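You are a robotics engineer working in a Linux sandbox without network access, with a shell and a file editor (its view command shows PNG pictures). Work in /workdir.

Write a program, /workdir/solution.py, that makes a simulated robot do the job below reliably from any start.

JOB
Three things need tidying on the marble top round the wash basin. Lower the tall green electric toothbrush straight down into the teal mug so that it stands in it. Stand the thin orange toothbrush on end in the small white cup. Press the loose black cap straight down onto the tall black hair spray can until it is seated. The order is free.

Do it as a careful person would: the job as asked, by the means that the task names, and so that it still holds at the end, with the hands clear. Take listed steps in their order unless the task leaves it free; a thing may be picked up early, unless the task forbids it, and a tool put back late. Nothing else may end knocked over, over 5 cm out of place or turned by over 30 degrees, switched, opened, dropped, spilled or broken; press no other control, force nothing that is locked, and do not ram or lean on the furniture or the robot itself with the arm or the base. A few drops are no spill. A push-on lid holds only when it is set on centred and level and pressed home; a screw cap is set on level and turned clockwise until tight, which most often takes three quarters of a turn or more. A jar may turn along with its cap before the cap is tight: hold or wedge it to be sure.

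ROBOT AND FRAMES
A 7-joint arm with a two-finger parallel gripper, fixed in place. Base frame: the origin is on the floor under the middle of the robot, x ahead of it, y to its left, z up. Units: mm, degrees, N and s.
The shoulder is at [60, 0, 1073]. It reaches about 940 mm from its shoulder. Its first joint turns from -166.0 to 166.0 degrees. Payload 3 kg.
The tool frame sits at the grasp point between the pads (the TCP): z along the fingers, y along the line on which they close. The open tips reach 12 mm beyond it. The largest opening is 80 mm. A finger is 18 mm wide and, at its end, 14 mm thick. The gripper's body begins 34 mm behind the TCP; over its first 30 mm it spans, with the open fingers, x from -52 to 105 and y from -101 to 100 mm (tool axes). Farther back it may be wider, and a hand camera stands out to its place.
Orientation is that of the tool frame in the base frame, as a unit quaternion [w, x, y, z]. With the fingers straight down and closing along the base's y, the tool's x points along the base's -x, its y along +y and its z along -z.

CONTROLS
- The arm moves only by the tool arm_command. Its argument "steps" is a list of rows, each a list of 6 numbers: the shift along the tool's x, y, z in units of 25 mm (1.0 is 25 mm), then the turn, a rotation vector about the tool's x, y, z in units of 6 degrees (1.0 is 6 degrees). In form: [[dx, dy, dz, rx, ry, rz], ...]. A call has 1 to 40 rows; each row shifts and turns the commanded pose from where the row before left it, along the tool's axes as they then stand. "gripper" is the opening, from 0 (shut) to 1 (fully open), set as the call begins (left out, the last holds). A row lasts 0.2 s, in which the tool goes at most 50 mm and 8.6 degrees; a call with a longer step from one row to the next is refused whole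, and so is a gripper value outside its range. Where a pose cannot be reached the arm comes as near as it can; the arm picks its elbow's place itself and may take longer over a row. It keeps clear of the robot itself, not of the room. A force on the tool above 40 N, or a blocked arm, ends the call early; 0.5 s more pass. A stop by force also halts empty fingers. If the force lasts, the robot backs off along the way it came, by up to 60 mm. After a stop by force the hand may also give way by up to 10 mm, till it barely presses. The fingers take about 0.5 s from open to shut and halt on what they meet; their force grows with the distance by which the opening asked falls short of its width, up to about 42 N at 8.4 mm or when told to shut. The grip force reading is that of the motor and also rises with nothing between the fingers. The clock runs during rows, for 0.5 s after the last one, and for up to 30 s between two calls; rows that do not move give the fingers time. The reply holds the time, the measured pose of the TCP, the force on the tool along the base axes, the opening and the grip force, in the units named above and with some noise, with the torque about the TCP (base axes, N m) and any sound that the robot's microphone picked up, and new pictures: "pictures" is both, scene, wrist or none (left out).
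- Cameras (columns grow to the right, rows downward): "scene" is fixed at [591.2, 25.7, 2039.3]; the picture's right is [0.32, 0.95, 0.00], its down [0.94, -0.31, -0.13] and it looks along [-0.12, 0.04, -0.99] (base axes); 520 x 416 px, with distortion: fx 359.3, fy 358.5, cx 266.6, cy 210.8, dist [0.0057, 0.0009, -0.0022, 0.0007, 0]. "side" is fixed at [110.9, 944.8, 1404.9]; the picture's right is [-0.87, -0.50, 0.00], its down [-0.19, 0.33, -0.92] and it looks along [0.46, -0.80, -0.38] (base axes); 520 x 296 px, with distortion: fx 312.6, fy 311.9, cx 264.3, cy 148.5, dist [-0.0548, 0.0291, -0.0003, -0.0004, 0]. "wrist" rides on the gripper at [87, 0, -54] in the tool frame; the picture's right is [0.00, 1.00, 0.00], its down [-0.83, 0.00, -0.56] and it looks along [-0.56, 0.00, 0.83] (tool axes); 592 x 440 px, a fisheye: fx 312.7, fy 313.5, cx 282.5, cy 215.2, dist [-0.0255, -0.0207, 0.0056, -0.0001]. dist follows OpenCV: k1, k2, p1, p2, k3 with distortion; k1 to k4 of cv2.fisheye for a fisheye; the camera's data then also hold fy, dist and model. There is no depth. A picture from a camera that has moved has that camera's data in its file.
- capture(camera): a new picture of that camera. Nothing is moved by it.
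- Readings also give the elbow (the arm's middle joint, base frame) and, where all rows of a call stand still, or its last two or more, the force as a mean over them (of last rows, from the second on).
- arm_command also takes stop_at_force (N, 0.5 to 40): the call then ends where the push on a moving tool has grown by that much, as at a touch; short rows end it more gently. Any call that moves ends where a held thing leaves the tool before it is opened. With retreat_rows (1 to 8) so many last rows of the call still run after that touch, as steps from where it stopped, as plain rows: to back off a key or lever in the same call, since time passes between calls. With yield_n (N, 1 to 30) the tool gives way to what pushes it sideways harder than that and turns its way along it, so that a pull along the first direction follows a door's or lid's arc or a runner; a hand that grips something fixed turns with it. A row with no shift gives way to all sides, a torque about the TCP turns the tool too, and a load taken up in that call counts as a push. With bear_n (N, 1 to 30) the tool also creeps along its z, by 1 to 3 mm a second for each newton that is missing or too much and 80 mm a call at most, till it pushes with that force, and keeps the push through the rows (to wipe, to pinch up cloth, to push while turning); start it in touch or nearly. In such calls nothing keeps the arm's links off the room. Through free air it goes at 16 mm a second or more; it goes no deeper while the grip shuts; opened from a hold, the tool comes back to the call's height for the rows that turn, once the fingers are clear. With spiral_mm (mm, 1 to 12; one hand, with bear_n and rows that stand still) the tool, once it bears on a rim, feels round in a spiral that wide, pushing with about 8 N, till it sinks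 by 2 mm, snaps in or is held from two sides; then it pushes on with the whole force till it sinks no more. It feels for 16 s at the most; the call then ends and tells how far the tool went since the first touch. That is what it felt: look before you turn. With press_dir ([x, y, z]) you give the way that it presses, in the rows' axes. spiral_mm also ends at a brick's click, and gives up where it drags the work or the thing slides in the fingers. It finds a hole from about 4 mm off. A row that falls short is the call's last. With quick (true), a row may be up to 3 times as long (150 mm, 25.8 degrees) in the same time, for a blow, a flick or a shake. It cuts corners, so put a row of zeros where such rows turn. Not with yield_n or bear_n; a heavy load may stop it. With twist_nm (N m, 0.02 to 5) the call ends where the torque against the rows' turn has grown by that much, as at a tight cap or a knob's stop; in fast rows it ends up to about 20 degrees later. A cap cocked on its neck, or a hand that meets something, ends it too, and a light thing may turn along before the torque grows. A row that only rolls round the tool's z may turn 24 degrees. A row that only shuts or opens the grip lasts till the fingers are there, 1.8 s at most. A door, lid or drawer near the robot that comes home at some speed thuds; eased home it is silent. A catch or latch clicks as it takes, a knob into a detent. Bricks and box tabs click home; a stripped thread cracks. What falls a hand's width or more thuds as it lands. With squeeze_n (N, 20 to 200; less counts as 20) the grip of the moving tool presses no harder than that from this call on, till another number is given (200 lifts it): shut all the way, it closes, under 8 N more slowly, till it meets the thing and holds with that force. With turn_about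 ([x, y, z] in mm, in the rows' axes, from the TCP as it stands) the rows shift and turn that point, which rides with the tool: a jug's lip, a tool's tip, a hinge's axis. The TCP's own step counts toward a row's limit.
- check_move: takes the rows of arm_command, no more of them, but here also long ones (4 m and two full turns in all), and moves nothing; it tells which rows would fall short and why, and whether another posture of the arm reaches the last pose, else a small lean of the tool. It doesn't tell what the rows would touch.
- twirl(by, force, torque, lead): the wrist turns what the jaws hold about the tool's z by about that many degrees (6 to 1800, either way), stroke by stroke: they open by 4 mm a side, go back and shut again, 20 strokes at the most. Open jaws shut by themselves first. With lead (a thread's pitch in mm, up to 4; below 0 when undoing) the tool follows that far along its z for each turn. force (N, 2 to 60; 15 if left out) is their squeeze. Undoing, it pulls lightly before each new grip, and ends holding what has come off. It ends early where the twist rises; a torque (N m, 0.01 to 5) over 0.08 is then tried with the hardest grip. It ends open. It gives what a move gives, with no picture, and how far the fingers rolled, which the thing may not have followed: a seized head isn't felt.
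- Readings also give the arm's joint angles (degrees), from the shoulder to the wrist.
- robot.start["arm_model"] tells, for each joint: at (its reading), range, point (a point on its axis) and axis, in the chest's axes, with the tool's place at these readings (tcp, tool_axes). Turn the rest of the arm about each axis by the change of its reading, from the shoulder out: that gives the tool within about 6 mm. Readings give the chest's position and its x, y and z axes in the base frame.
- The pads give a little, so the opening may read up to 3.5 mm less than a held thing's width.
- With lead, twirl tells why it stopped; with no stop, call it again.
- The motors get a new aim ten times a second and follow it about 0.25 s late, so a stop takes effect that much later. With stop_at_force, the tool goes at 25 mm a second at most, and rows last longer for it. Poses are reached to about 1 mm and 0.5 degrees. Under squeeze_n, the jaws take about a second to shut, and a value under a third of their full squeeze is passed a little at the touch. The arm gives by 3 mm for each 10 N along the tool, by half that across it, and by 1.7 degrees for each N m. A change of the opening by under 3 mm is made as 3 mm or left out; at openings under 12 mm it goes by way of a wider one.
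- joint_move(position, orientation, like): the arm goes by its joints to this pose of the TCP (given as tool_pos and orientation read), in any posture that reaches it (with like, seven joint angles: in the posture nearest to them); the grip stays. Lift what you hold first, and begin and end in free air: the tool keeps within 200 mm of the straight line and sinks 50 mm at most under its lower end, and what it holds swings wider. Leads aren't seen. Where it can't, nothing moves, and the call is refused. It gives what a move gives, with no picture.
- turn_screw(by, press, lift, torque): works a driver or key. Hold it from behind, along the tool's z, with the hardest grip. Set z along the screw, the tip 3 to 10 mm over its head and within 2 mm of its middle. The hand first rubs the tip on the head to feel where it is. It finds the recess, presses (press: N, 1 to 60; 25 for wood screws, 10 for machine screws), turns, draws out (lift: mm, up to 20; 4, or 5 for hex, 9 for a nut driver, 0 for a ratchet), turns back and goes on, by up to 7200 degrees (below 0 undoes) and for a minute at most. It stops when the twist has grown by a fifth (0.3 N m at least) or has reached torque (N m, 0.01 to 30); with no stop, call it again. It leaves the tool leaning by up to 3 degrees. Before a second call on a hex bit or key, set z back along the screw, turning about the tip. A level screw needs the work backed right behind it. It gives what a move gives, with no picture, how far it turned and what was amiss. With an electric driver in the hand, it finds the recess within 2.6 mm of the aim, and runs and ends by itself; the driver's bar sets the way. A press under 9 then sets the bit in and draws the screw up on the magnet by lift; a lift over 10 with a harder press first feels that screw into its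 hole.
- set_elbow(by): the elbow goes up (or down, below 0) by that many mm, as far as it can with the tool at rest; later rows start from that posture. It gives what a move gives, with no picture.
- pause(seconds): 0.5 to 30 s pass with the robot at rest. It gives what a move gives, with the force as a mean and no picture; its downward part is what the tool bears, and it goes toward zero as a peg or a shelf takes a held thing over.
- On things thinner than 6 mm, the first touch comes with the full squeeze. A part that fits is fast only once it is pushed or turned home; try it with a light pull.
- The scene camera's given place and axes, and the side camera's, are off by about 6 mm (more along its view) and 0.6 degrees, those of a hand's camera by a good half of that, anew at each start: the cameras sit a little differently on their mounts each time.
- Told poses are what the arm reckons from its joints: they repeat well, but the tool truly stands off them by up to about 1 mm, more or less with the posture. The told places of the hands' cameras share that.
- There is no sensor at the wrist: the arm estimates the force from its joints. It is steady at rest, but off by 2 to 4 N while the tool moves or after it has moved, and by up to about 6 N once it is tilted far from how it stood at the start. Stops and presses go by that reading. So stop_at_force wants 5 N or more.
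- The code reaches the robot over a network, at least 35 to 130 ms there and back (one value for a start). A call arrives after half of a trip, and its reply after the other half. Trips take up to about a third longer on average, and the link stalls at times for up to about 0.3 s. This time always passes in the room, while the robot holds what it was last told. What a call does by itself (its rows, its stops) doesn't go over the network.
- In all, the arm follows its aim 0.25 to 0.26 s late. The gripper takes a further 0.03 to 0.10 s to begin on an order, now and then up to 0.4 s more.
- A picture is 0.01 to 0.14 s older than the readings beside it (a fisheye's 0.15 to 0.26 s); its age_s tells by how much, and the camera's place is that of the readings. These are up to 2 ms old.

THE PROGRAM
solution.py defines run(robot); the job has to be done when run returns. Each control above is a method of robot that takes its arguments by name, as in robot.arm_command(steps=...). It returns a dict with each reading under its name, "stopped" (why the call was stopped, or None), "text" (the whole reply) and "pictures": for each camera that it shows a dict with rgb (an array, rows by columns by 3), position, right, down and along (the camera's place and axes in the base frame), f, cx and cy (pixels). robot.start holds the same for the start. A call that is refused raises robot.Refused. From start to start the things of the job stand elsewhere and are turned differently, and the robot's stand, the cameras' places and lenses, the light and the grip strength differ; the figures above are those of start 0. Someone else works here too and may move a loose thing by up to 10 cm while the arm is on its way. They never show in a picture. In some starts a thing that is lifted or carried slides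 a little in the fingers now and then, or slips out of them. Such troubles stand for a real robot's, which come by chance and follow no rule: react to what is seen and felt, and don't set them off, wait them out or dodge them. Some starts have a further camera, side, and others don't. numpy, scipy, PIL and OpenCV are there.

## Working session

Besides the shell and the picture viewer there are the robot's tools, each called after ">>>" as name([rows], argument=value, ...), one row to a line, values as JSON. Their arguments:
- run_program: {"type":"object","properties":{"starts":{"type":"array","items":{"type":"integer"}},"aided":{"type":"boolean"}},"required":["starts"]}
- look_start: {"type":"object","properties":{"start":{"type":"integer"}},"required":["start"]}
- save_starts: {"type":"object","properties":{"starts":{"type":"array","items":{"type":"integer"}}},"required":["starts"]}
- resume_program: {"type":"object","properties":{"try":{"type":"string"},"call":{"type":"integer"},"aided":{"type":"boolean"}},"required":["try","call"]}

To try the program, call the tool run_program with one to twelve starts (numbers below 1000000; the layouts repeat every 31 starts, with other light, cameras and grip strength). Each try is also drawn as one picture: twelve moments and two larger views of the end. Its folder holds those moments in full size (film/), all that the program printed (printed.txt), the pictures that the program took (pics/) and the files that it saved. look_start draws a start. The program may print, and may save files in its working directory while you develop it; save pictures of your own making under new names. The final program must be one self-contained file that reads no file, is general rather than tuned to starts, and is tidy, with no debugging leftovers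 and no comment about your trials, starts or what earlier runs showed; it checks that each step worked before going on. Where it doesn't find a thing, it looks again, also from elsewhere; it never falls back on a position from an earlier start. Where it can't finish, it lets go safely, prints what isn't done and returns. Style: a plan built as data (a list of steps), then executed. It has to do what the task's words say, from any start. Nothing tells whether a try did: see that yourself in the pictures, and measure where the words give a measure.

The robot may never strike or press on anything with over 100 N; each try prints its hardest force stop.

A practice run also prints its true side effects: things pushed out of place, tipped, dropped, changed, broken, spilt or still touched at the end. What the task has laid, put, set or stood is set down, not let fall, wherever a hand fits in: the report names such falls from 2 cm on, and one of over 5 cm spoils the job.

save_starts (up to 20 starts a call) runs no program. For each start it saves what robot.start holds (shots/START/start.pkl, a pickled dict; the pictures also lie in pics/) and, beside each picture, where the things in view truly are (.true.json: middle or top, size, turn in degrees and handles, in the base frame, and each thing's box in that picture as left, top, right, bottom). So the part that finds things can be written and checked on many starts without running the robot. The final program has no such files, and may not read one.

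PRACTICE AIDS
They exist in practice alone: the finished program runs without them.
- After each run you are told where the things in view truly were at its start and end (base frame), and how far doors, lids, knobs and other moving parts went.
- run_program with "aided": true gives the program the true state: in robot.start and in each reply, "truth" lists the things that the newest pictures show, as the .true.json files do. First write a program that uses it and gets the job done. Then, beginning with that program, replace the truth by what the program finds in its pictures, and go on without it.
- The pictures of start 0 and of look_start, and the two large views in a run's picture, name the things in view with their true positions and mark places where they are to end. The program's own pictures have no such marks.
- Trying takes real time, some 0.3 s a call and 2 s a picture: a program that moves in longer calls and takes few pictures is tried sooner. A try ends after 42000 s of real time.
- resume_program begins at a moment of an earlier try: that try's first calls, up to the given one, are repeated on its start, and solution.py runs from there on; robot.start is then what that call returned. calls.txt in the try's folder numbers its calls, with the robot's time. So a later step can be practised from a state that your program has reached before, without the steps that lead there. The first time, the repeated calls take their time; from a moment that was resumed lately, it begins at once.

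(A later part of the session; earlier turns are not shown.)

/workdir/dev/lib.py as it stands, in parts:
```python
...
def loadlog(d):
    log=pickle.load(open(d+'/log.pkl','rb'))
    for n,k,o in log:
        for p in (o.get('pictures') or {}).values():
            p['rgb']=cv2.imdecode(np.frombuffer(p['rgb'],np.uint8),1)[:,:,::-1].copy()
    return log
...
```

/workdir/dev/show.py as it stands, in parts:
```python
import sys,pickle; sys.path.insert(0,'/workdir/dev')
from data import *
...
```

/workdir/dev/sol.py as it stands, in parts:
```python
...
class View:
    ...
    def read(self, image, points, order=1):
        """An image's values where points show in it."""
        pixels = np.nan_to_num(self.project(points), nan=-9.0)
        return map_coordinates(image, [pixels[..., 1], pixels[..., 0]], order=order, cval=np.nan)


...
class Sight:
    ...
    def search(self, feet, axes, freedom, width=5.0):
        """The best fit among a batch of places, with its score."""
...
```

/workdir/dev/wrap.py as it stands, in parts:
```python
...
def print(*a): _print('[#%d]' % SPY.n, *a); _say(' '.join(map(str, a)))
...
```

>>> run_program(starts=[4,5,6,7,8,9,10,11], aided=true)

```text
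start 4: the program ran to its end; ended at 277 s after 148 calls; force stops 0; side effects: none; picture: runs/013_start4/film.png
truly, at the start (base frame, mm): electric toothbrush middle [437.0, 510.0, 989.0], turned -52.0 degrees; tooth mug top [680.0, 539.0, 884.0], turned 180.0 degrees; toothbrush middle [704.0, 414.0, 889.0], turned -135.0 degrees; rinsing cup top [580.0, 544.0, 884.0], turned 180.0 degrees; hair spray can middle [691.0, -151.0, 979.0], turned 61.0 degrees; electric toothbrush button middle [424.0, 500.0, 980.0], slid to -0.0 (shut 0.0, open 2.0)
truly, at the end (base frame, mm): electric toothbrush middle [681.0, 539.0, 993.0], turned -52.0 degrees; tooth mug top [680.0, 539.0, 884.0], turned 180.0 degrees; toothbrush middle [549.0, 544.0, 962.0], turned -180.0 degrees; rinsing cup top [580.0, 544.0, 884.0], turned -180.0 degrees; hair spray can middle [692.0, -152.0, 979.0], turned 62.0 degrees; hair spray can cap middle [692.0, -152.0, 1070.0], turned -162.0 degrees; shower gel flip cap middle [624.0, -286.0, 1068.0], turned to -0.0 degrees (shut 0.0, open 130.0); soap dispenser pump middle [739.0, -43.0, 1057.0], slid to -0.0 (shut 0.0, open 14.0); shampoo flip cap middle [728.0, -258.0, 1038.0], turned to -0.0 degrees (shut 0.0, open 130.0); shower gel bottle middle [624.0, -286.0, 970.0], turned -168.0 degrees; mini rose water bottle cap middle [765.0, -124.0, 957.0], turned -110.0 degrees; shampoo bottle middle [728.0, -258.0, 955.0], turned -160.0 degrees; soap dispenser middle [748.0, -48.0, 956.0], turned -120.0 degrees; basin tap lever middle [666.0, 95.0, 957.0], turned to -0.0 degrees (shut 0.0, open 28.0); mini rose water bottle middle [765.0, -124.0, 920.0], turned -110.0 degrees; shower wall-side door middle [560.0,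 -486.0, 1017.0], turned to 31.0 degrees (shut 0.0, open 36.0)
truly, parts that move: electric toothbrush button slides from 0 (shut) to 2 (open) mm: -0 at the start, -0 to -0 on the way, -0 at the end; shower gel flip cap turns from 0 (shut) to 130 (open) degrees: -0 at the start, -0 to -0 on the way, -0 at the end; soap dispenser pump slides from 0 (shut) to 14 (open) mm: -0 at the start, -0 to -0 on the way, -0 at the end; shampoo flip cap turns from 0 (shut) to 130 (open) degrees: -0 at the start, -0 to -0 on the way, -0 at the end; basin tap lever turns from 0 (shut) to 28 (open) degrees: -0 at the start, -0 to -0 on the way, -0 at the end; shower wall-side door turns from 0 (shut) to 36 (open) degrees: 31 at the start, 31 to 31 on the way, 31 at the end
[#59] seated False 0.29 False
[#102] seated True 0.55 False
[#148] seated True 0.87 True
[#148] done: stand the electric toothbrush in the mug
[#148] done: stand the orange toothbrush in the cup
[#148] done: press the cap onto the spray can
cpu 28 s

start 5: the program ran to its end; ended at 318 s after 170 calls; force stops 0; side effects: none; picture: runs/013_start5/film.png
truly, at the start (base frame, mm): electric toothbrush middle [469.0, 413.0, 989.0], turned -26.0 degrees; tooth mug top [680.0, 483.0, 884.0], turned 180.0 degrees; toothbrush middle [631.0, 408.0, 889.0], turned 3.0 degrees; rinsing cup top [580.0, 488.0, 884.0], turned 180.0 degrees; hair spray can middle [660.0, -239.0, 979.0], turned 102.0 degrees
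truly, at the end (base frame, mm): electric toothbrush middle [678.0, 484.0, 993.0], turned -12.0 degrees; tooth mug top [680.0, 483.0, 884.0], turned -180.0 degrees; toothbrush middle [570.0, 491.0, 974.0], turned 170.0 degrees; rinsing cup top [580.0, 488.0, 884.0], turned 180.0 degrees; hair spray can middle [660.0, -238.0, 979.0], turned 102.0 degrees; hair spray can cap middle [660.0, -238.0, 1070.0], turned 172.0 degrees; shower gel flip cap middle [624.0, -342.0, 1068.0], turned to -0.0 degrees (shut 0.0, open 130.0); soap dispenser pump middle [739.0, -99.0, 1057.0], slid to -0.0 (shut 0.0, open 14.0); shampoo flip cap middle [728.0, -314.0, 1038.0], turned to -0.0 degrees (shut 0.0, open 130.0); shower gel bottle middle [624.0, -342.0, 970.0], turned -168.0 degrees; soap dispenser middle [748.0, -104.0, 956.0], turned -120.0 degrees; mini rose water bottle cap middle [765.0, -180.0, 957.0], turned -110.0 degrees; shampoo bottle middle [728.0, -314.0, 955.0], turned -160.0 degrees; basin tap lever middle [666.0, 95.0, 957.0], turned to -0.0 degrees (shut 0.0, open 28.0); mini rose water bottle middle [765.0, -180.0, 920.0], turned -110.0 degrees; shower wall-side door middle [560.0, -486.0, 1017.0], turned to 31.0 degrees (shut 0.0, open 36.0)
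truly, parts that move: shower gel flip cap turns from 0 (shut) to 130 (open) degrees: -0 at the start, -0 to -0 on the way, -0 at the end; soap dispenser pump slides from 0 (shut) to 14 (open) mm: -0 at the start, -0 to -0 on the way, -0 at the end; shampoo flip cap turns from 0 (shut) to 130 (open) degrees: -0 at the start, -0 to -0 on the way, -0 at the end; basin tap lever turns from 0 (shut) to 28 (open) degrees: -0 at the start, -0 to -0 on the way, -0 at the end; shower wall-side door turns from 0 (shut) to 36 (open) degrees: 31 at the start, 31 to 31 on the way, 31 at the end; electric toothbrush button slides from 0 (shut) to 2 (open) mm: -0 at the start, -0 to -0 on the way, -0 at the end; vanity first door turns from 0 (shut) to 88 (open) degrees: 0 at the start, 0 to 0 on the way, 0 at the end; vanity second door turns from 0 (shut) to 88 (open) degrees: 0 at the start, 0 to 0 on the way, 0 at the end
[#57] seated True 0.68 False
[#123] seated True 0.62 False
[#170] seated True 0.89 True
[#170] done: stand the electric toothbrush in the mug
[#170] done: stand the orange toothbrush in the cup
[#170] done: press the cap onto the spray can
cpu 33 s

start 6: the program ran to its end; ended at 275 s after 152 calls; force stops 0; side effects: none; picture: runs/013_start6/film.png
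truly, at the start (base frame, mm): electric toothbrush middle [488.0, 551.0, 989.0], turned 106.0 degrees; tooth mug top [680.0, 591.0, 884.0], turned 180.0 degrees; toothbrush middle [534.0, 462.0, 889.0], turned 9.0 degrees; rinsing cup top [580.0, 596.0, 884.0], turned -180.0 degrees; hair spray can middle [750.0, -139.0, 979.0], turned -135.0 degrees; basin tap lever middle [666.0, 145.0, 957.0], turned to -0.0 degrees (shut 0.0, open 28.0)
truly, at the end (base frame, mm): electric toothbrush middle [678.0, 591.0, 993.0], turned 114.0 degrees; toothbrush middle [568.0, 597.0, 974.0], turned -141.0 degrees; rinsing cup top [580.0, 596.0, 884.0], turned 180.0 degrees; hair spray can middle [752.0, -139.0, 979.0], turned -135.0 degrees; shower gel flip cap middle [624.0, -234.0, 1068.0], turned to -0.0 degrees (shut 0.0, open 130.0); hair spray can cap middle [752.0, -139.0, 1070.0], turned -114.0 degrees; soap dispenser pump middle [739.0, 9.0, 1057.0], slid to -0.0 (shut 0.0, open 14.0); shampoo flip cap middle [728.0, -206.0, 1038.0], turned to -0.0 degrees (shut 0.0, open 130.0); shower gel bottle middle [624.0, -234.0, 970.0], turned -168.0 degrees; shampoo bottle middle [728.0, -206.0, 955.0], turned -160.0 degrees; mini rose water bottle cap middle [765.0, -72.0, 957.0], turned -110.0 degrees; soap dispenser middle [748.0, 4.0, 956.0], turned -120.0 degrees; basin tap lever middle [666.0, 145.0, 957.0], turned to -0.0 degrees (shut 0.0, open 28.0); mini rose water bottle middle [765.0, -72.0, 920.0], turned -110.0 degrees; shower wall-side door middle [560.0, -436.0, 1017.0], turned to 31.0 degrees (shut 0.0, open 36.0)
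truly, parts that move: basin tap lever turns from 0 (shut) to 28 (open) degrees: -0 at the start, -0 to -0 on the way, -0 at the end; shower gel flip cap turns from 0 (shut) to 130 (open) degrees: -0 at the start, -0 to -0 on the way, -0 at the end; soap dispenser pump slides from 0 (shut) to 14 (open) mm: -0 at the start, -0 to -0 on the way, -0 at the end; shampoo flip cap turns from 0 (shut) to 130 (open) degrees: -0 at the start, -0 to -0 on the way, -0 at the end; shower wall-side door turns from 0 (shut) to 36 (open) degrees: 31 at the start, 31 to 31 on the way, 31 at the end; vanity first door turns from 0 (shut) to 88 (open) degrees: 0 at the start, 0 to 0 on the way, 0 at the end
[#57] seated False 0.23 False
[#100] seated True 0.6 False
[#108]    #108 REFUSED joint_move it found no way there; nothing moved
[#108] press the cap onto the spray can: it found no way there; nothing moved
[#152] seated True 0.56 True
[#152] done: stand the electric toothbrush in the mug
[#152] done: stand the orange toothbrush in the cup
[#152] done: press the cap onto the spray can
cpu 31 s

start 7: the program ran to its end; ended at 318 s after 175 calls; force stops 0; side effects: none; picture: runs/013_start7/film.png
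truly, at the start (base frame, mm): electric toothbrush middle [783.0, -127.0, 989.0], turned -177.0 degrees; toothbrush middle [849.0, -198.0, 889.0], turned 15.0 degrees; rinsing cup top [829.0, 9.0, 884.0], turned 135.0 degrees; hair spray can middle [414.0, -553.0, 979.0], turned -177.0 degrees; shower gel flip cap middle [274.0, -609.0, 1068.0], turned to -0.0 degrees (shut 0.0, open 130.0); shower gel bottle middle [274.0, -609.0, 970.0], turned 147.0 degrees; shampoo flip cap middle [367.0, -663.0, 1038.0], turned to -0.0 degrees (shut 0.0, open 130.0); shower wall-side door middle [88.0, -705.0, 1017.0], turned to 31.0 degrees (shut 0.0, open 36.0); hair spray can cap middle [313.0, -507.0, 900.0], turned 135.0 degrees; soap dispenser pump middle [527.0, -519.0, 1057.0], slid to -0.0 (shut 0.0, open 14.0)
truly, at the end (base frame, mm): electric toothbrush middle [897.0, -63.0, 993.0], turned -169.0 degrees; toothbrush middle [824.0, 17.0, 974.0], turned 120.0 degrees; rinsing cup top [829.0, 9.0, 884.0], turned 135.0 degrees; hair spray can middle [416.0, -554.0, 979.0], turned -177.0 degrees; hair spray can cap middle [416.0, -554.0, 1070.0], turned 148.0 degrees; shower gel flip cap middle [274.0, -609.0, 1068.0], turned to -0.0 degrees (shut 0.0, open 130.0); soap dispenser pump middle [527.0, -519.0, 1057.0], slid to -0.0 (shut 0.0, open 14.0); shampoo flip cap middle [367.0, -663.0, 1038.0], turned to -0.0 degrees (shut 0.0, open 130.0); shower gel bottle middle [274.0, -609.0, 970.0], turned 147.0 degrees; mini rose water bottle cap middle [488.0, -594.0, 957.0], turned -155.0 degrees; shampoo bottle middle [367.0, -663.0, 955.0], turned 155.0 degrees; soap dispenser middle [530.0, -528.0, 956.0], turned -165.0 degrees; basin tap lever middle [574.0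, -369.0, 957.0], turned to -0.0 degrees (shut 0.0, open 28.0); mini rose water bottle middle [488.0, -594.0, 920.0], turned -155.0 degrees; shower wall-side door middle [88.0, -705.0, 1017.0], turned to 31.0 degrees (shut 0.0, open 36.0)
truly, parts that move: shower gel flip cap turns from 0 (shut) to 130 (open) degrees: -0 at the start, -0 to -0 on the way, -0 at the end; shampoo flip cap turns from 0 (shut) to 130 (open) degrees: -0 at the start, -0 to -0 on the way, -0 at the end; shower wall-side door turns from 0 (shut) to 36 (open) degrees: 31 at the start, 31 to 31 on the way, 31 at the end; soap dispenser pump slides from 0 (shut) to 14 (open) mm: -0 at the start, -0 to -0 on the way, -0 at the end; basin tap lever turns from 0 (shut) to 28 (open) degrees: -0 at the start, -0 to -0 on the way, -0 at the end; electric toothbrush button slides from 0 (shut) to 2 (open) mm: -0 at the start, -0 to -0 on the way, -0 at the end
[#57] seated False 0.34 False
[#130] seated True 0.62 False
[#175] seated True 0.8 True
[#175] done: stand the electric toothbrush in the mug
[#175] done: stand the orange toothbrush in the cup
[#175] done: press the cap onto the spray can
cpu 32 s

start 8: the program crashed; ended at 326 s after 173 calls; force stops 0; side effects: hair spray/cap is still touched; picture: runs/013_start8/film.png
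truly, at the start (base frame, mm): electric toothbrush middle [560.0, 569.0, 989.0], turned -38.0 degrees; tooth mug top [730.0, 522.0, 884.0], turned 180.0 degrees; toothbrush middle [630.0, 428.0, 889.0], turned 180.0 degrees; rinsing cup top [630.0, 527.0, 884.0], turned 180.0 degrees; hair spray can middle [671.0, -123.0, 979.0], turned 65.0 degrees
truly, at the end (base frame, mm): electric toothbrush middle [730.0, 520.0, 993.0], turned -38.0 degrees; tooth mug top [730.0, 522.0, 884.0], turned 180.0 degrees; toothbrush middle [654.0, 520.0, 966.0], turned -15.0 degrees; hair spray can middle [671.0, -123.0, 979.0], turned 65.0 degrees; hair spray can cap middle [629.0, -206.0, 969.0], turned 180.0 degrees; shower gel bottle middle [674.0, -303.0, 970.0], turned -168.0 degrees; shower gel flip cap middle [674.0, -303.0, 1068.0], turned to -0.0 degrees (shut 0.0, open 130.0); shampoo bottle middle [778.0, -275.0, 955.0], turned -160.0 degrees; shampoo flip cap middle [778.0, -275.0, 1038.0], turned to -0.0 degrees (shut 0.0, open 130.0); mini rose water bottle cap middle [815.0, -141.0, 957.0], turned -110.0 degrees; mini rose water bottle middle [815.0, -141.0, 920.0], turned -110.0 degrees; soap dispenser middle [798.0, -65.0, 956.0], turned -120.0 degrees; soap dispenser pump middle [789.0, -60.0, 1057.0], slid to -0.0 (shut 0.0, open 14.0); shower wall-side door middle [610.0, -436.0, 1017.0], turned to 31.0 degrees (shut 0.0, open 36.0); basin tap lever middle [716.0, 145.0, 957.0], turned to -0.0 degrees (shut 0.0, open 28.0); basin plug middle [573.0, 155.0, 755.0], turned 180.0 degrees
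truly, parts that move: shower gel flip cap turns from 0 (shut) to 130 (open) degrees: -0 at the start, -0 to -0 on the way, -0 at the end; soap dispenser pump slides from 0 (shut) to 14 (open) mm: -0 at the start, -0 to -0 on the way, -0 at the end; shampoo flip cap turns from 0 (shut) to 130 (open) degrees: -0 at the start, -0 to -0 on the way, -0 at the end; basin tap lever turns from 0 (shut) to 28 (open) degrees: -0 at the start, -0 to -0 on the way, -0 at the end; shower wall-side door turns from 0 (shut) to 36 (open) degrees: 31 at the start, 31 to 31 on the way, 31 at the end; electric toothbrush button slides from 0 (shut) to 2 (open) mm: -0 at the start, -0 to -0 on the way, -0 at the end; extractor fan switch turns from -7 (shut) to 7 (open) degrees: -7 at the start, -7 to -7 on the way, -7 at the end; water heater switch turns from -7 (shut) to 7 (open) degrees: -7 at the start, -7 to -7 on the way, -7 at the end
[#57] seated True 0.69 False
[#127] seated True 0.69 False
[#142] press the cap onto the spray can: the black cap is no longer where it was
[#169] press the cap onto the spray can: no free way for the arm
[#171] press the cap onto the spray can: no free way for the arm
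[#173] press the cap onto the spray can: no free way for the arm
cpu 39 s
Traceback (most recent call last):
  File "solution.py", line 1517, in run
    try: _run(spy)
         ~~~~^^^^^
  File "solution.py", line 1458, in run
    step(tidier, *arguments)
    ~~~~^^^^^^^^^^^^^^^^^^^^
  File "solution.py", line 1444, in perform
    self.put_back()
    ~~~~~~~~~~~~~^^
  File "solution.py", line 1403, in put_back
    self.travel(places[0].pose.shifted(LIFT * UP), places[0].q)
    ~~~~~~~~~~~^^^^^^^^^^^^^^^^^^^^^^^^^^^^^^^^^^^^^^^^^^^^^^^^
  File "solution.py", line 1146, in travel
    self.arm.swing(self.planner.route(self.arm.q, q[0], spheres))
                   ~~~~~~~~~~~~~~~~~~^^^^^^^^^^^^^^^^^^^^^^^^^^^
  File "solution.py", line 1052, in route
    raise Trouble("no free way for the arm")
<run_path>.Trouble: no free way for the arm

start 9: the program ran to its end; ended at 333 s after 180 calls; force stops 0; side effects: none; picture: runs/013_start9/film.png
truly, at the start (base frame, mm): electric toothbrush middle [451.0, 476.0, 989.0], turned -63.0 degrees; tooth mug top [680.0, 592.0, 884.0], turned 180.0 degrees; toothbrush middle [706.0, 443.0, 889.0], turned 124.0 degrees; rinsing cup top [580.0, 597.0, 884.0], turned 180.0 degrees; hair spray can middle [700.0, -123.0, 979.0], turned -82.0 degrees; shower gel flip cap middle [624.0, -233.0, 1068.0], turned to -0.0 degrees (shut 0.0, open 130.0); soap dispenser pump middle [739.0, 10.0, 1057.0], slid to -0.0 (shut 0.0, open 14.0); basin tap lever middle [666.0, 145.0, 957.0], turned to -0.0 degrees (shut 0.0, open 28.0); hair spray can cap middle [580.0, -133.0, 900.0], turned 180.0 degrees
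truly, at the end (base frame, mm): electric toothbrush middle [681.0, 592.0, 993.0], turned -38.0 degrees; tooth mug top [680.0, 592.0, 884.0], turned 180.0 degrees; toothbrush middle [570.0, 595.0, 974.0], turned -80.0 degrees; rinsing cup top [580.0, 597.0, 884.0], turned 180.0 degrees; hair spray can middle [700.0, -122.0, 979.0], turned -85.0 degrees; shower gel flip cap middle [624.0, -233.0, 1068.0], turned to -0.0 degrees (shut 0.0, open 130.0); hair spray can cap middle [700.0, -122.0, 1070.0], turned -143.0 degrees; soap dispenser pump middle [739.0, 10.0, 1057.0], slid to -0.0 (shut 0.0, open 14.0); shampoo flip cap middle [728.0, -205.0, 1038.0], turned to -0.0 degrees (shut 0.0, open 130.0); shower gel bottle middle [624.0, -233.0, 970.0], turned -168.0 degrees; shampoo bottle middle [728.0, -205.0, 955.0], turned -160.0 degrees; mini rose water bottle cap middle [765.0, -71.0, 957.0], turned -110.0 degrees; soap dispenser middle [748.0, 5.0, 956.0], turned -120.0 degrees; basin tap lever middle [666.0, 145.0, 957.0], turned to -0.0 degrees (shut 0.0, open 28.0); mini rose water bottle middle [765.0, -71.0, 920.0], turned -110.0 degrees; shower wall-side door middle [560.0, -436.0, 1017.0], turned to 31.0 degrees (shut 0.0, open 36.0)
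truly, parts that move: shower gel flip cap turns from 0 (shut) to 130 (open) degrees: -0 at the start, -0 to -0 on the way, -0 at the end; soap dispenser pump slides from 0 (shut) to 14 (open) mm: -0 at the start, -0 to -0 on the way, -0 at the end; basin tap lever turns from 0 (shut) to 28 (open) degrees: -0 at the start, -0 to -0 on the way, -0 at the end; shampoo flip cap turns from 0 (shut) to 130 (open) degrees: -0 at the start, -0 to -0 on the way, -0 at the end; shower wall-side door turns from 0 (shut) to 36 (open) degrees: 31 at the start, 31 to 31 on the way, 31 at the end; electric toothbrush button slides from 0 (shut) to 2 (open) mm: -0 at the start, -0 to -0 on the way, -0 at the end
[#58] seated False 0.29 False
[#131] seated True 0.66 False
[#180] seated True 0.79 True
[#180] done: stand the electric toothbrush in the mug
[#180] done: stand the orange toothbrush in the cup
[#180] done: press the cap onto the spray can
cpu 40 s

start 10: the program ran to its end; ended at 369 s after 196 calls; force stops 0; side effects: none; picture: runs/013_start10/film.png
truly, at the start (base frame, mm): electric toothbrush middle [470.0, 542.0, 989.0], turned 72.0 degrees; toothbrush middle [685.0, 483.0, 889.0], turned -40.0 degrees; rinsing cup top [580.0, 600.0, 884.0], turned -180.0 degrees; hair spray can middle [677.0, -88.0, 979.0], turned -165.0 degrees
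truly, at the end (base frame, mm): electric toothbrush middle [678.0, 596.0, 993.0], turned 83.0 degrees; toothbrush middle [568.0, 599.0, 974.0], turned -90.0 degrees; rinsing cup top [580.0, 600.0, 884.0], turned 180.0 degrees; hair spray can middle [678.0, -87.0, 979.0], turned -165.0 degrees; hair spray can cap middle [678.0, -87.0, 1070.0], turned -177.0 degrees; shower gel flip cap middle [624.0, -230.0, 1068.0], turned to -0.0 degrees (shut 0.0, open 130.0); soap dispenser pump middle [739.0, 13.0, 1057.0], slid to -0.0 (shut 0.0, open 14.0); shampoo flip cap middle [728.0, -202.0, 1038.0], turned to -0.0 degrees (shut 0.0, open 130.0); shower gel bottle middle [624.0, -230.0, 970.0], turned -168.0 degrees; shampoo bottle middle [728.0, -202.0, 955.0], turned -160.0 degrees; mini rose water bottle cap middle [765.0, -68.0, 957.0], turned -110.0 degrees; soap dispenser middle [748.0, 8.0, 956.0], turned -120.0 degrees; basin tap lever middle [666.0, 145.0, 957.0], turned to -0.0 degrees (shut 0.0, open 28.0); mini rose water bottle middle [765.0, -68.0, 920.0], turned -110.0 degrees; shower wall-side door middle [560.0, -436.0, 1017.0], turned to 31.0 degrees (shut 0.0, open 36.0)
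truly, parts that move: shower gel flip cap turns from 0 (shut) to 130 (open) degrees: -0 at the start, -0 to -0 on the way, -0 at the end; shampoo flip cap turns from 0 (shut) to 130 (open) degrees: -0 at the start, -0 to -0 on the way, -0 at the end; soap dispenser pump slides from 0 (shut) to 14 (open) mm: -0 at the start, -0 to -0 on the way, -0 at the end; basin tap lever turns from 0 (shut) to 28 (open) degrees: -0 at the start, -0 to -0 on the way, -0 at the end; shower wall-side door turns from 0 (shut) to 36 (open) degrees: 31 at the start, 31 to 31 on the way, 31 at the end; electric toothbrush button slides from 0 (shut) to 2 (open) mm: -0 at the start, -0 to -0 on the way, -0 at the end; vanity first door turns from 0 (shut) to 88 (open) degrees: 0 at the start, 0 to 0 on the way, 0 at the end
[#58] seated False 0.22 False
[#151] seated True 0.6 False
[#196] seated True 0.79 True
[#196] done: stand the electric toothbrush in the mug
[#196] done: stand the orange toothbrush in the cup
[#196] done: press the cap onto the spray can
cpu 41 s

start 11: the program ran to its end; ended at 328 s after 175 calls; force stops 0; side effects: tooth mug tipped; tooth mug was pushed out of place; picture: runs/013_start11/film.png
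truly, at the start (base frame, mm): electric toothbrush middle [448.0, 639.0, 989.0], turned 105.0 degrees; tooth mug top [680.0, 636.0, 884.0], turned 180.0 degrees; toothbrush middle [658.0, 497.0, 889.0], turned 163.0 degrees; rinsing cup top [580.0, 641.0, 884.0], turned -180.0 degrees; hair spray can middle [750.0, -94.0, 979.0], turned -135.0 degrees
truly, at the end (base frame, mm): electric toothbrush middle [678.0, 635.0, 989.0], turned 117.0 degrees; tooth mug top [685.0, 585.0, 909.0], turned -101.0 degrees; toothbrush middle [569.0, 640.0, 974.0], turned -170.0 degrees; hair spray can middle [751.0, -93.0, 979.0], turned -134.0 degrees; shower gel flip cap middle [624.0, -189.0, 1068.0], turned to -0.0 degrees (shut 0.0, open 130.0); hair spray can cap middle [751.0, -93.0, 1070.0], turned -116.0 degrees; soap dispenser pump middle [739.0, 54.0, 1057.0], slid to -0.0 (shut 0.0, open 14.0); shampoo flip cap middle [728.0, -161.0, 1038.0], turned to -0.0 degrees (shut 0.0, open 130.0); shower gel bottle middle [624.0, -189.0, 970.0], turned -168.0 degrees; mini rose water bottle cap middle [765.0, -27.0, 957.0], turned -110.0 degrees; shampoo bottle middle [728.0, -161.0, 955.0], turned -160.0 degrees; soap dispenser middle [748.0, 49.0, 956.0], turned -120.0 degrees; basin tap lever middle [666.0, 195.0, 957.0], turned to -0.0 degrees (shut 0.0, open 28.0); mini rose water bottle middle [765.0, -27.0, 920.0], turned -110.0 degrees; shower wall-side door middle [560.0, -386.0, 1017.0], turned to 31.0 degrees (shut 0.0, open 36.0)
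truly, parts that move: shower gel flip cap turns from 0 (shut) to 130 (open) degrees: -0 at the start, -0 to -0 on the way, -0 at the end; soap dispenser pump slides from 0 (shut) to 14 (open) mm: -0 at the start, -0 to -0 on the way, -0 at the end; shampoo flip cap turns from 0 (shut) to 130 (open) degrees: -0 at the start, -0 to -0 on the way, -0 at the end; basin tap lever turns from 0 (shut) to 28 (open) degrees: -0 at the start, -0 to -0 on the way, -0 at the end; shower wall-side door turns from 0 (shut) to 36 (open) degrees: 31 at the start, 31 to 31 on the way, 31 at the end; electric toothbrush button slides from 0 (shut) to 2 (open) mm: -0 at the start, -0 to -0 on the way, -0 at the end
[#57] seated False 0.28 False
[#128] seated True 0.67 False
[#175] seated True 0.56 True
[#175] done: stand the electric toothbrush in the mug
[#175] done: stand the orange toothbrush in the cup
[#175] done: press the cap onto the spray can
cpu 39 s
```

```bash
cd /workdir && cat > dev/tr.py <<'E'
"""tr.py RUNPREFIX : anomalies only"""
import sys,glob,re
for d in sorted(glob.glob(f'/workdir/runs/{sys.argv[1]}*'),key=lambda d:(d.split('_start')[0],int(d.split('start')[1]))):
    print('==',d.split('/')[-1])
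    try: L=open(d+'/trace.txt').read().splitlines()
    except OSError: continue
    for l in L:
        m=re.search(r'ERR=\[([^\]]*)\]',l); e=[abs(float(x)) for x in m.group(1).split()] if m else None
        brush='tilt=90' in l or 'w=1' in l
        show=not l.startswith('#') and not l.startswith(('done','seated'))
        if ' held ' in l and e and max(e)>(6 if brush else 2.5): show=True
        if 'follow False' in l or 'thud' in l or 'None' in l.split(' ')[-1:]: show=True
        if 'follow True' in l and e and max(e)>(5 if brush else 2.5): show=True
        if 'stop=' in l and 'as much as was asked' not in l and 'stop=None' not in l: show=True
        if show: print('  ',re.sub(r'\s+',' ',l)[:150])
E
python3 dev/tr.py 013; grep -E "^#(2[5-9]|3[0-9]|4[0-9]|5[0-7]) " runs/013_start11/trace.txt | cut -c1-220; python3 dev/show.py 013_start11 32-57 013_start4 52-59
```

```text
== 013_start4
== 013_start5
   #57 transfer orange toothbrush None
   #57 transfer orange toothbrush None
   #57 transfer orange toothbrush None
== 013_start6
    #108 REFUSED joint_move it found no way there; nothing moved
   press the cap onto the spray can: it found no way there; nothing moved
== 013_start7
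   #57 transfer orange toothbrush None
   #83 drag None
   #155 follow True can c=[ 416.1 -555.7 979. ] tilt=0 b=0 ERR=[ 2.1 -2.7 0. ] truetilt=0 [0.43 0.63]
== 013_start8
   #57 transfer orange toothbrush None
   #57 transfer orange toothbrush None
   #141 follow False cap c=[ 630.4 -204.7 900. ] tilt=0 b=0 ERR=[ 0.4 -1.7 0. ] truetilt=0 [0.21 0.73]
   press the cap onto the spray can: the black cap is no longer where it was
   press the cap onto the spray can: no free way for the arm
   press the cap onto the spray can: no free way for the arm
   press the cap onto the spray can: no free way for the arm
== 013_start9
   #58 transfer orange toothbrush None
   #58 transfer orange toothbrush None
   #58 transfer orange toothbrush None
   #58 transfer orange toothbrush None
   #58 transfer orange toothbrush None
   #58 transfer orange toothbrush None
   #58 transfer orange toothbrush None
   #158 follow True can c=[ 703. -123.4 979. ] tilt=0 b=0 ERR=[ 3. -0.4 0. ] truetilt=0 [0.45 0.58]
== 013_start10
   #58 transfer orange toothbrush None
   #58 transfer orange toothbrush None
   #58 transfer orange toothbrush None
   #58 transfer orange toothbrush None
   #58 transfer orange toothbrush None
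   #64 follow True toothbrush c=[666.5 500.1 885. ] tilt=90 b=140 ERR=[-18.5 17.1 -4. ] truetilt=0 [0.7 1. ]
   #66 follow True toothbrush c=[666.7 500.2 885. ] tilt=90 b=140 ERR=[-18.3 17.2 -4. ] truetilt=0 [0.75 1. ]
   #68 follow True toothbrush c=[667.2 500.5 885. ] tilt=90 b=140 ERR=[-17.8 17.5 -4. ] truetilt=0 [0.68 0.98]
   #84 transfer orange toothbrush None
   #84 transfer orange toothbrush None
   #84 transfer orange toothbrush None
   #84 transfer orange toothbrush None
   #84 transfer orange toothbrush None
   #84 transfer orange toothbrush None
   #177 follow True can c=[679.6 -88.8 979. ] tilt=0 b=0 ERR=[ 2.6 -0.8 0. ] truetilt=0 [0.47 0.64]
== 013_start11
   #28 held s=125.1 slant=80.0 w=25.8 toothbrush c=[449.6 639.3 989. ] tilt=0 b=-78 ERR=[2.6 0.3 0. ] truetilt=0
   #30 held s=125.1 slant=80.0 w=7.6 toothbrush c=[ 449.1 639.2 1059.5] tilt=0 b=-78 ERR=[ 0.1 -0.8 42.5] truetilt=2
   #31 held s=125.1 slant=80.0 w=7.6 toothbrush c=[ 449.1 639.2 1059.6] tilt=0 b=-78 ERR=[ 0.1 -0.8 42.6] truetilt=2
   #33 held s=125.1 slant=80.0 w=7.6 toothbrush c=[ 496.2 680. 1114.6] tilt=0 b=1 ERR=[ 0.2 -1. 42.6] truetilt=2
   #35 held s=125.1 slant=80.0 w=7.6 toothbrush c=[ 682. 635.6 1108.6] tilt=0 b=1 ERR=[-0. -0.4 42.6] truetilt=2
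   #35 follow True mug c=[682. 635.7 927.5] tilt=0 b=0 ERR=[-2. 44.7 0. ] truetilt=None ERR=[-45. 52.7 15.5] truetilt=87 [0. 0.]
   #37 held s=125.1 slant=80.0 w=7.6 toothbrush c=[ 682. 635.6 1108.6] tilt=0 b=1 ERR=[ 0. -0.4 42.6] truetilt=2
   #37 follow True mug c=[682. 635.7 927.5] tilt=0 b=0 ERR=[-1. 51.7 0. ] truetilt=None ERR=[-43. 60.7 15.5] truetilt=87 [0. 0.]
   #39 held s=125.1 slant=80.0 w=7.6 toothbrush c=[ 681.8 634.9 1091.7] tilt=0 b=37 ERR=[-0.2 -0.1 42.7] truetilt=2
   #39 follow True mug c=[682. 635.7 927.5] tilt=0 b=0 ERR=[-1. 51.7 0. ] truetilt=None ERR=[-43. 60.7 15.5] truetilt=87 [0. 0.]
   #41 held s=125.1 slant=80.0 w=7.6 toothbrush c=[ 682.4 635.2 1053.4] tilt=0 b=37 ERR=[ 0.4 -0.8 42.4] truetilt=2
   #41 follow True mug c=[682. 635.7 927.5] tilt=0 b=0 ERR=[-1. 51.7 0. ] truetilt=None ERR=[-43. 60.7 15.5] truetilt=87 [0. 0.]
   #57 transfer orange toothbrush None
   #57 transfer orange toothbrush None
   #57 transfer orange toothbrush None
   #57 transfer orange toothbrush None
   #57 transfer orange toothbrush None
   #57 transfer orange toothbrush None
   #57 transfer orange toothbrush None
   #150 follow True can c=[753. -94.1 979. ] tilt=0 b=0 ERR=[ 3. -0.1 0. ] truetilt=0 [0.32 0.93]
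   #152 follow True can c=[753.2 -93.5 979. ] tilt=0 b=0 ERR=[3.2 0.5 0. ] truetilt=0 [0.31 0.84]
   #154 follow True can c=[753.1 -93.3 979. ] tilt=0 b=0 ERR=[3.1 0.7 0. ] truetilt=0 [0.33 0.84]
   #156 follow True can c=[753.6 -93.2 979. ] tilt=0 b=0 ERR=[3.6 0.8 0. ] truetilt=0 [0.31 0.56]
#26 follow True toothbrush c=[449.7 638.6 989. ] tilt=0 b=0 ERR=[ 1.7 -0.4  0. ] truetilt=0 [0.7  0.53]
#28 held s=125.1 slant=80.0 w=25.8 toothbrush c=[449.6 639.3 989. ] tilt=0 b=-78 ERR=[2.6 0.3 0. ] truetilt=0
#30 held s=125.1 slant=80.0 w=7.6 toothbrush c=[ 449.1  639.2 1059.5] tilt=0 b=-78 ERR=[ 0.1 -0.8 42.5] truetilt=2
#31 held s=125.1 slant=80.0 w=7.6 toothbrush c=[ 449.1  639.2 1059.6] tilt=0 b=-78 ERR=[ 0.1 -0.8 42.6] truetilt=2
#33 held s=125.1 slant=80.0 w=7.6 toothbrush c=[ 496.2  680.  1114.6] tilt=0 b=1 ERR=[ 0.2 -1.  42.6] truetilt=2
#33 follow True mug c=[682.  635.7 927.5] tilt=0 b=0 ERR=[ 2.  -0.3 -0.5] truetilt=0 [0.83 1.  ]
#35 held s=125.1 slant=80.0 w=7.6 toothbrush c=[ 682.   635.6 1108.6] tilt=0 b=1 ERR=[-0.  -0.4 42.6] truetilt=2
#35  search near score 0.31 mug c=[731.1 587.6 927.5] tilt=0 b=0 ERR=[47.1 -3.4  0. ] truetilt=None ERR=[ 4.1  4.6 15.5] truetilt=87
#35 follow True mug c=[682.  635.7 927.5] tilt=0 b=0 ERR=[-2.  44.7  0. ] truetilt=None ERR=[-45.   52.7  15.5] truetilt=87 [0. 0.]
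#37 held s=125.1 slant=80.0 w=7.6 toothbrush c=[ 682.   635.6 1108.6] tilt=0 b=1 ERR=[ 0.  -0.4 42.6] truetilt=2
#37  search near score 0.31 mug c=[728.6 587.1 927.5] tilt=0 b=0 ERR=[45.6  3.1  0. ] truetilt=None ERR=[ 3.6 12.1 15.5] truetilt=87
#37 follow True mug c=[682.  635.7 927.5] tilt=0 b=0 ERR=[-1.  51.7  0. ] truetilt=None ERR=[-43.   60.7  15.5] truetilt=87 [0. 0.]
#39 held s=125.1 slant=80.0 w=7.6 toothbrush c=[ 681.8  634.9 1091.7] tilt=0 b=37 ERR=[-0.2 -0.1 42.7] truetilt=2
#39  search near score 0.39 mug c=[726.5 579.1 927.5] tilt=0 b=0 ERR=[43.5 -4.9  0. ] truetilt=None ERR=[ 1.5  4.1 15.5] truetilt=87
#39 follow True mug c=[682.  635.7 927.5] tilt=0 b=0 ERR=[-1.  51.7  0. ] truetilt=None ERR=[-43.   60.7  15.5] truetilt=87 [0. 0.]
#41 held s=125.1 slant=80.0 w=7.6 toothbrush c=[ 682.4  635.2 1053.4] tilt=0 b=37 ERR=[ 0.4 -0.8 42.4] truetilt=2
#41  search near score 0.31 mug c=[723.3 572.  927.5] tilt=0 b=0 ERR=[ 40.3 -12.    0. ] truetilt=None ERR=[-1.7 -3.  15.5] truetilt=87
#41 follow True mug c=[682.  635.7 927.5] tilt=0 b=0 ERR=[-1.  51.7  0. ] truetilt=None ERR=[-43.   60.7  15.5] truetilt=87 [0. 0.]
#42 arm_command stop=stopped in row 7: the force on the tool changed by as much as was asked; the commanded pose now lies on the ro heard=None F=[4.1, 1.0, -0.3] at [682.0, 635.6, 1048.3] w=7.6
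#57 seated False 0.28 toothbrush c=[677.7 632.5 990.5] tilt=0 b=-169 ERR=[-0.3 -2.5  1.5] truetilt=0
#57 transfer orange toothbrush None
#57 transfer orange toothbrush cost 2.2 w32
#57 transfer orange toothbrush cost 2.6 w32
#57 transfer orange toothbrush None
#57 transfer orange toothbrush None
#57 transfer orange toothbrush None
#57 transfer orange toothbrush None
#57 transfer orange toothbrush None
#57 transfer orange toothbrush None
#57 drag [ 26. -39.   0.]
013_start11 [33, 35, 37, 39, 41, 45, 51, 57]
013_start4 [53, 59]
```

View /workdir/tmp/a.png

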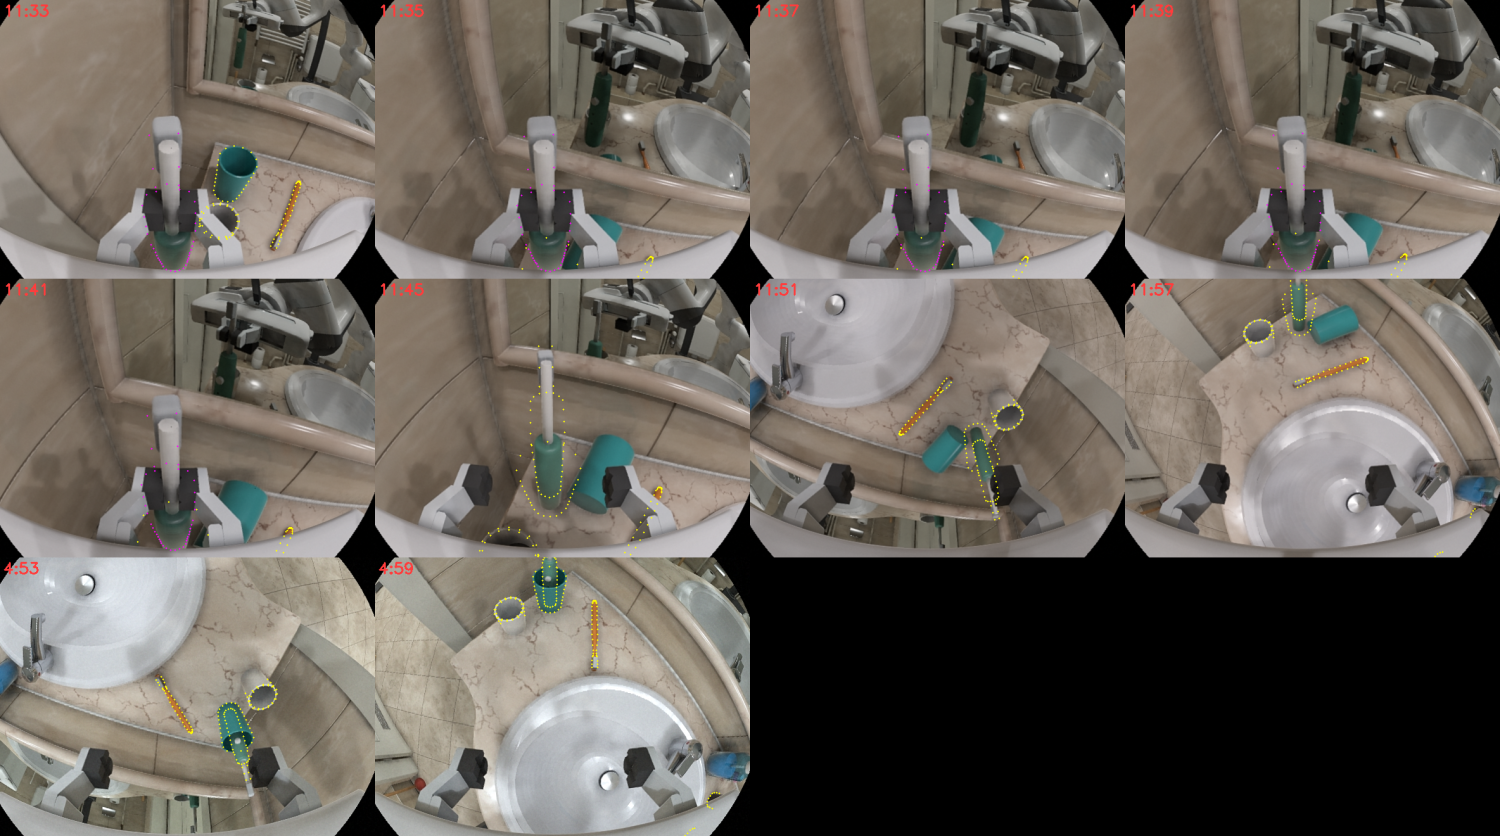

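```bash
cd /workdir
python3 - <<'E'
import sys; sys.path.insert(0,'/workdir/dev')
from lib import *
log=loadlog('/workdir/runs/013_start11')
for n,k,o in log:
    if k.get('n') in (27,28,29,30): print(k['n'],n,{a:(b if a!='steps' else len(b)) for a,b in k.items()}, o['text'][:420].replace('\n',' | '),[t for t in o.get('truth',[]) if t['name']=='electric toothbrush'],'\n')
E
sed -n 28,32p runs/013_start11/calls.txt | cut -c1-200
```

```text
27 arm_command {'steps': 5, 'gripper': 0.0, 'squeeze_n': 200, 'n': 27} time_s: 66.6 | tool_pos: [450.1, 639.3, 1005.1] | orientation: [-0.069, 0.762, 0.078, 0.639] | ft_force: [4.5, 1.5, -1.0] | mean force: [4.46, 1.41, -0.77] | moment: [-0.11, -0.24, 0.29] | grip_width: 25.8 | gripper_force: 25.7 | joint angles: [82.8, 33.4, -17.8, 99.6, -100.2, 51.8, -44.6] | elbow: [115.2, 234.0, 1294.1] | joints allow a turn about the tool's z of: [160.0, -160.0] | chest position: [-0.0, 0.2, 1073.0] | chest axes: [[1.0, 0 [{'name': 'electric toothbrush', 'centre': [447.0, 639.0, 989.0], 'size': [31.0, 31.0, 218.0], 'yaw': 105.0, 'tilt': 0, 'foot_top_z': [880.0, 1098.0]}] 

28 arm_command {'steps': 2, 'pictures': 'wrist', 'n': 28} time_s: 67.6 | tool_pos: [450.1, 639.3, 1005.1] | orientation: [-0.069, 0.762, 0.078, 0.639] | ft_force: [4.7, 1.5, -0.9] | mean force: [4.68, 1.52, -0.91] | moment: [-0.1, -0.23, 0.29] | grip_width: 25.8 | gripper_force: 26.0 | joint angles: [82.8, 33.4, -17.8, 99.6, -100.2, 51.8, -44.6] | elbow: [115.2, 234.0, 1294.1] | joints allow a turn about the tool's z of: [160.0, -160.0] | chest position: [-0.0, 0.2, 1073.0] | chest axes: [[1.0, 0. [{'name': 'electric toothbrush', 'centre': [447.0, 639.0, 989.0], 'size': [31.0, 31.0, 218.0], 'yaw': 105.0, 'tilt': 0, 'foot_top_z': [880.0, 1098.0]}] 

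29 arm_command {'steps': 10, 'n': 29} time_s: 70.2 | tool_pos: [449.7, 639.2, 1075.8] | orientation: [-0.069, 0.762, 0.078, 0.639] | ft_force: [4.5, 2.1, -2.4] | moment: [-0.11, -0.19, 0.04] | grip_width: 7.6 | gripper_force: 25.3 | joint angles: [82.4, 26.8, -17.4, 99.9, -97.6, 51.3, -52.1] | elbow: [112.9, 208.0, 1320.2] | joints allow a turn about the tool's z of: [170.0, -150.0] | chest position: [-0.0, 0.2, 1073.0] | chest axes: [[1.0, 0.0, 0.0], [0.0, 1.0, 0.0], [0.0, 0 [{'name': 'electric toothbrush', 'centre': [449.0, 640.0, 1017.0], 'size': [31.0, 31.0, 218.0], 'yaw': 109.0, 'tilt': 2, 'foot_top_z': [907.0, 1127.0]}] 

30 arm_command {'steps': 2, 'pictures': 'wrist', 'n': 30} time_s: 71.2 | tool_pos: [449.6, 639.2, 1075.6] | orientation: [-0.069, 0.762, 0.078, 0.639] | ft_force: [4.6, 1.9, -2.4] | mean force: [4.56, 1.99, -2.4] | moment: [-0.1, -0.19, 0.08] | grip_width: 7.6 | gripper_force: 26.5 | joint angles: [82.4, 26.8, -17.4, 99.9, -97.6, 51.3, -52.1] | elbow: [112.9, 208.0, 1320.2] | joints allow a turn about the tool's z of: [170.0, -150.0] | chest position: [-0.0, 0.2, 1073.0] | chest axes: [[1.0, 0.0,  [{'name': 'electric toothbrush', 'centre': [449.0, 640.0, 1017.0], 'size': [31.0, 31.0, 218.0], 'yaw': 109.0, 'tilt': 2, 'foot_top_z': [907.0, 1126.0]}] 

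28 67.6 s arm_command
29 70.2 s arm_command
30 71.2 s arm_command
31 72.3 s arm_command
32 74.3 s joint_move
```

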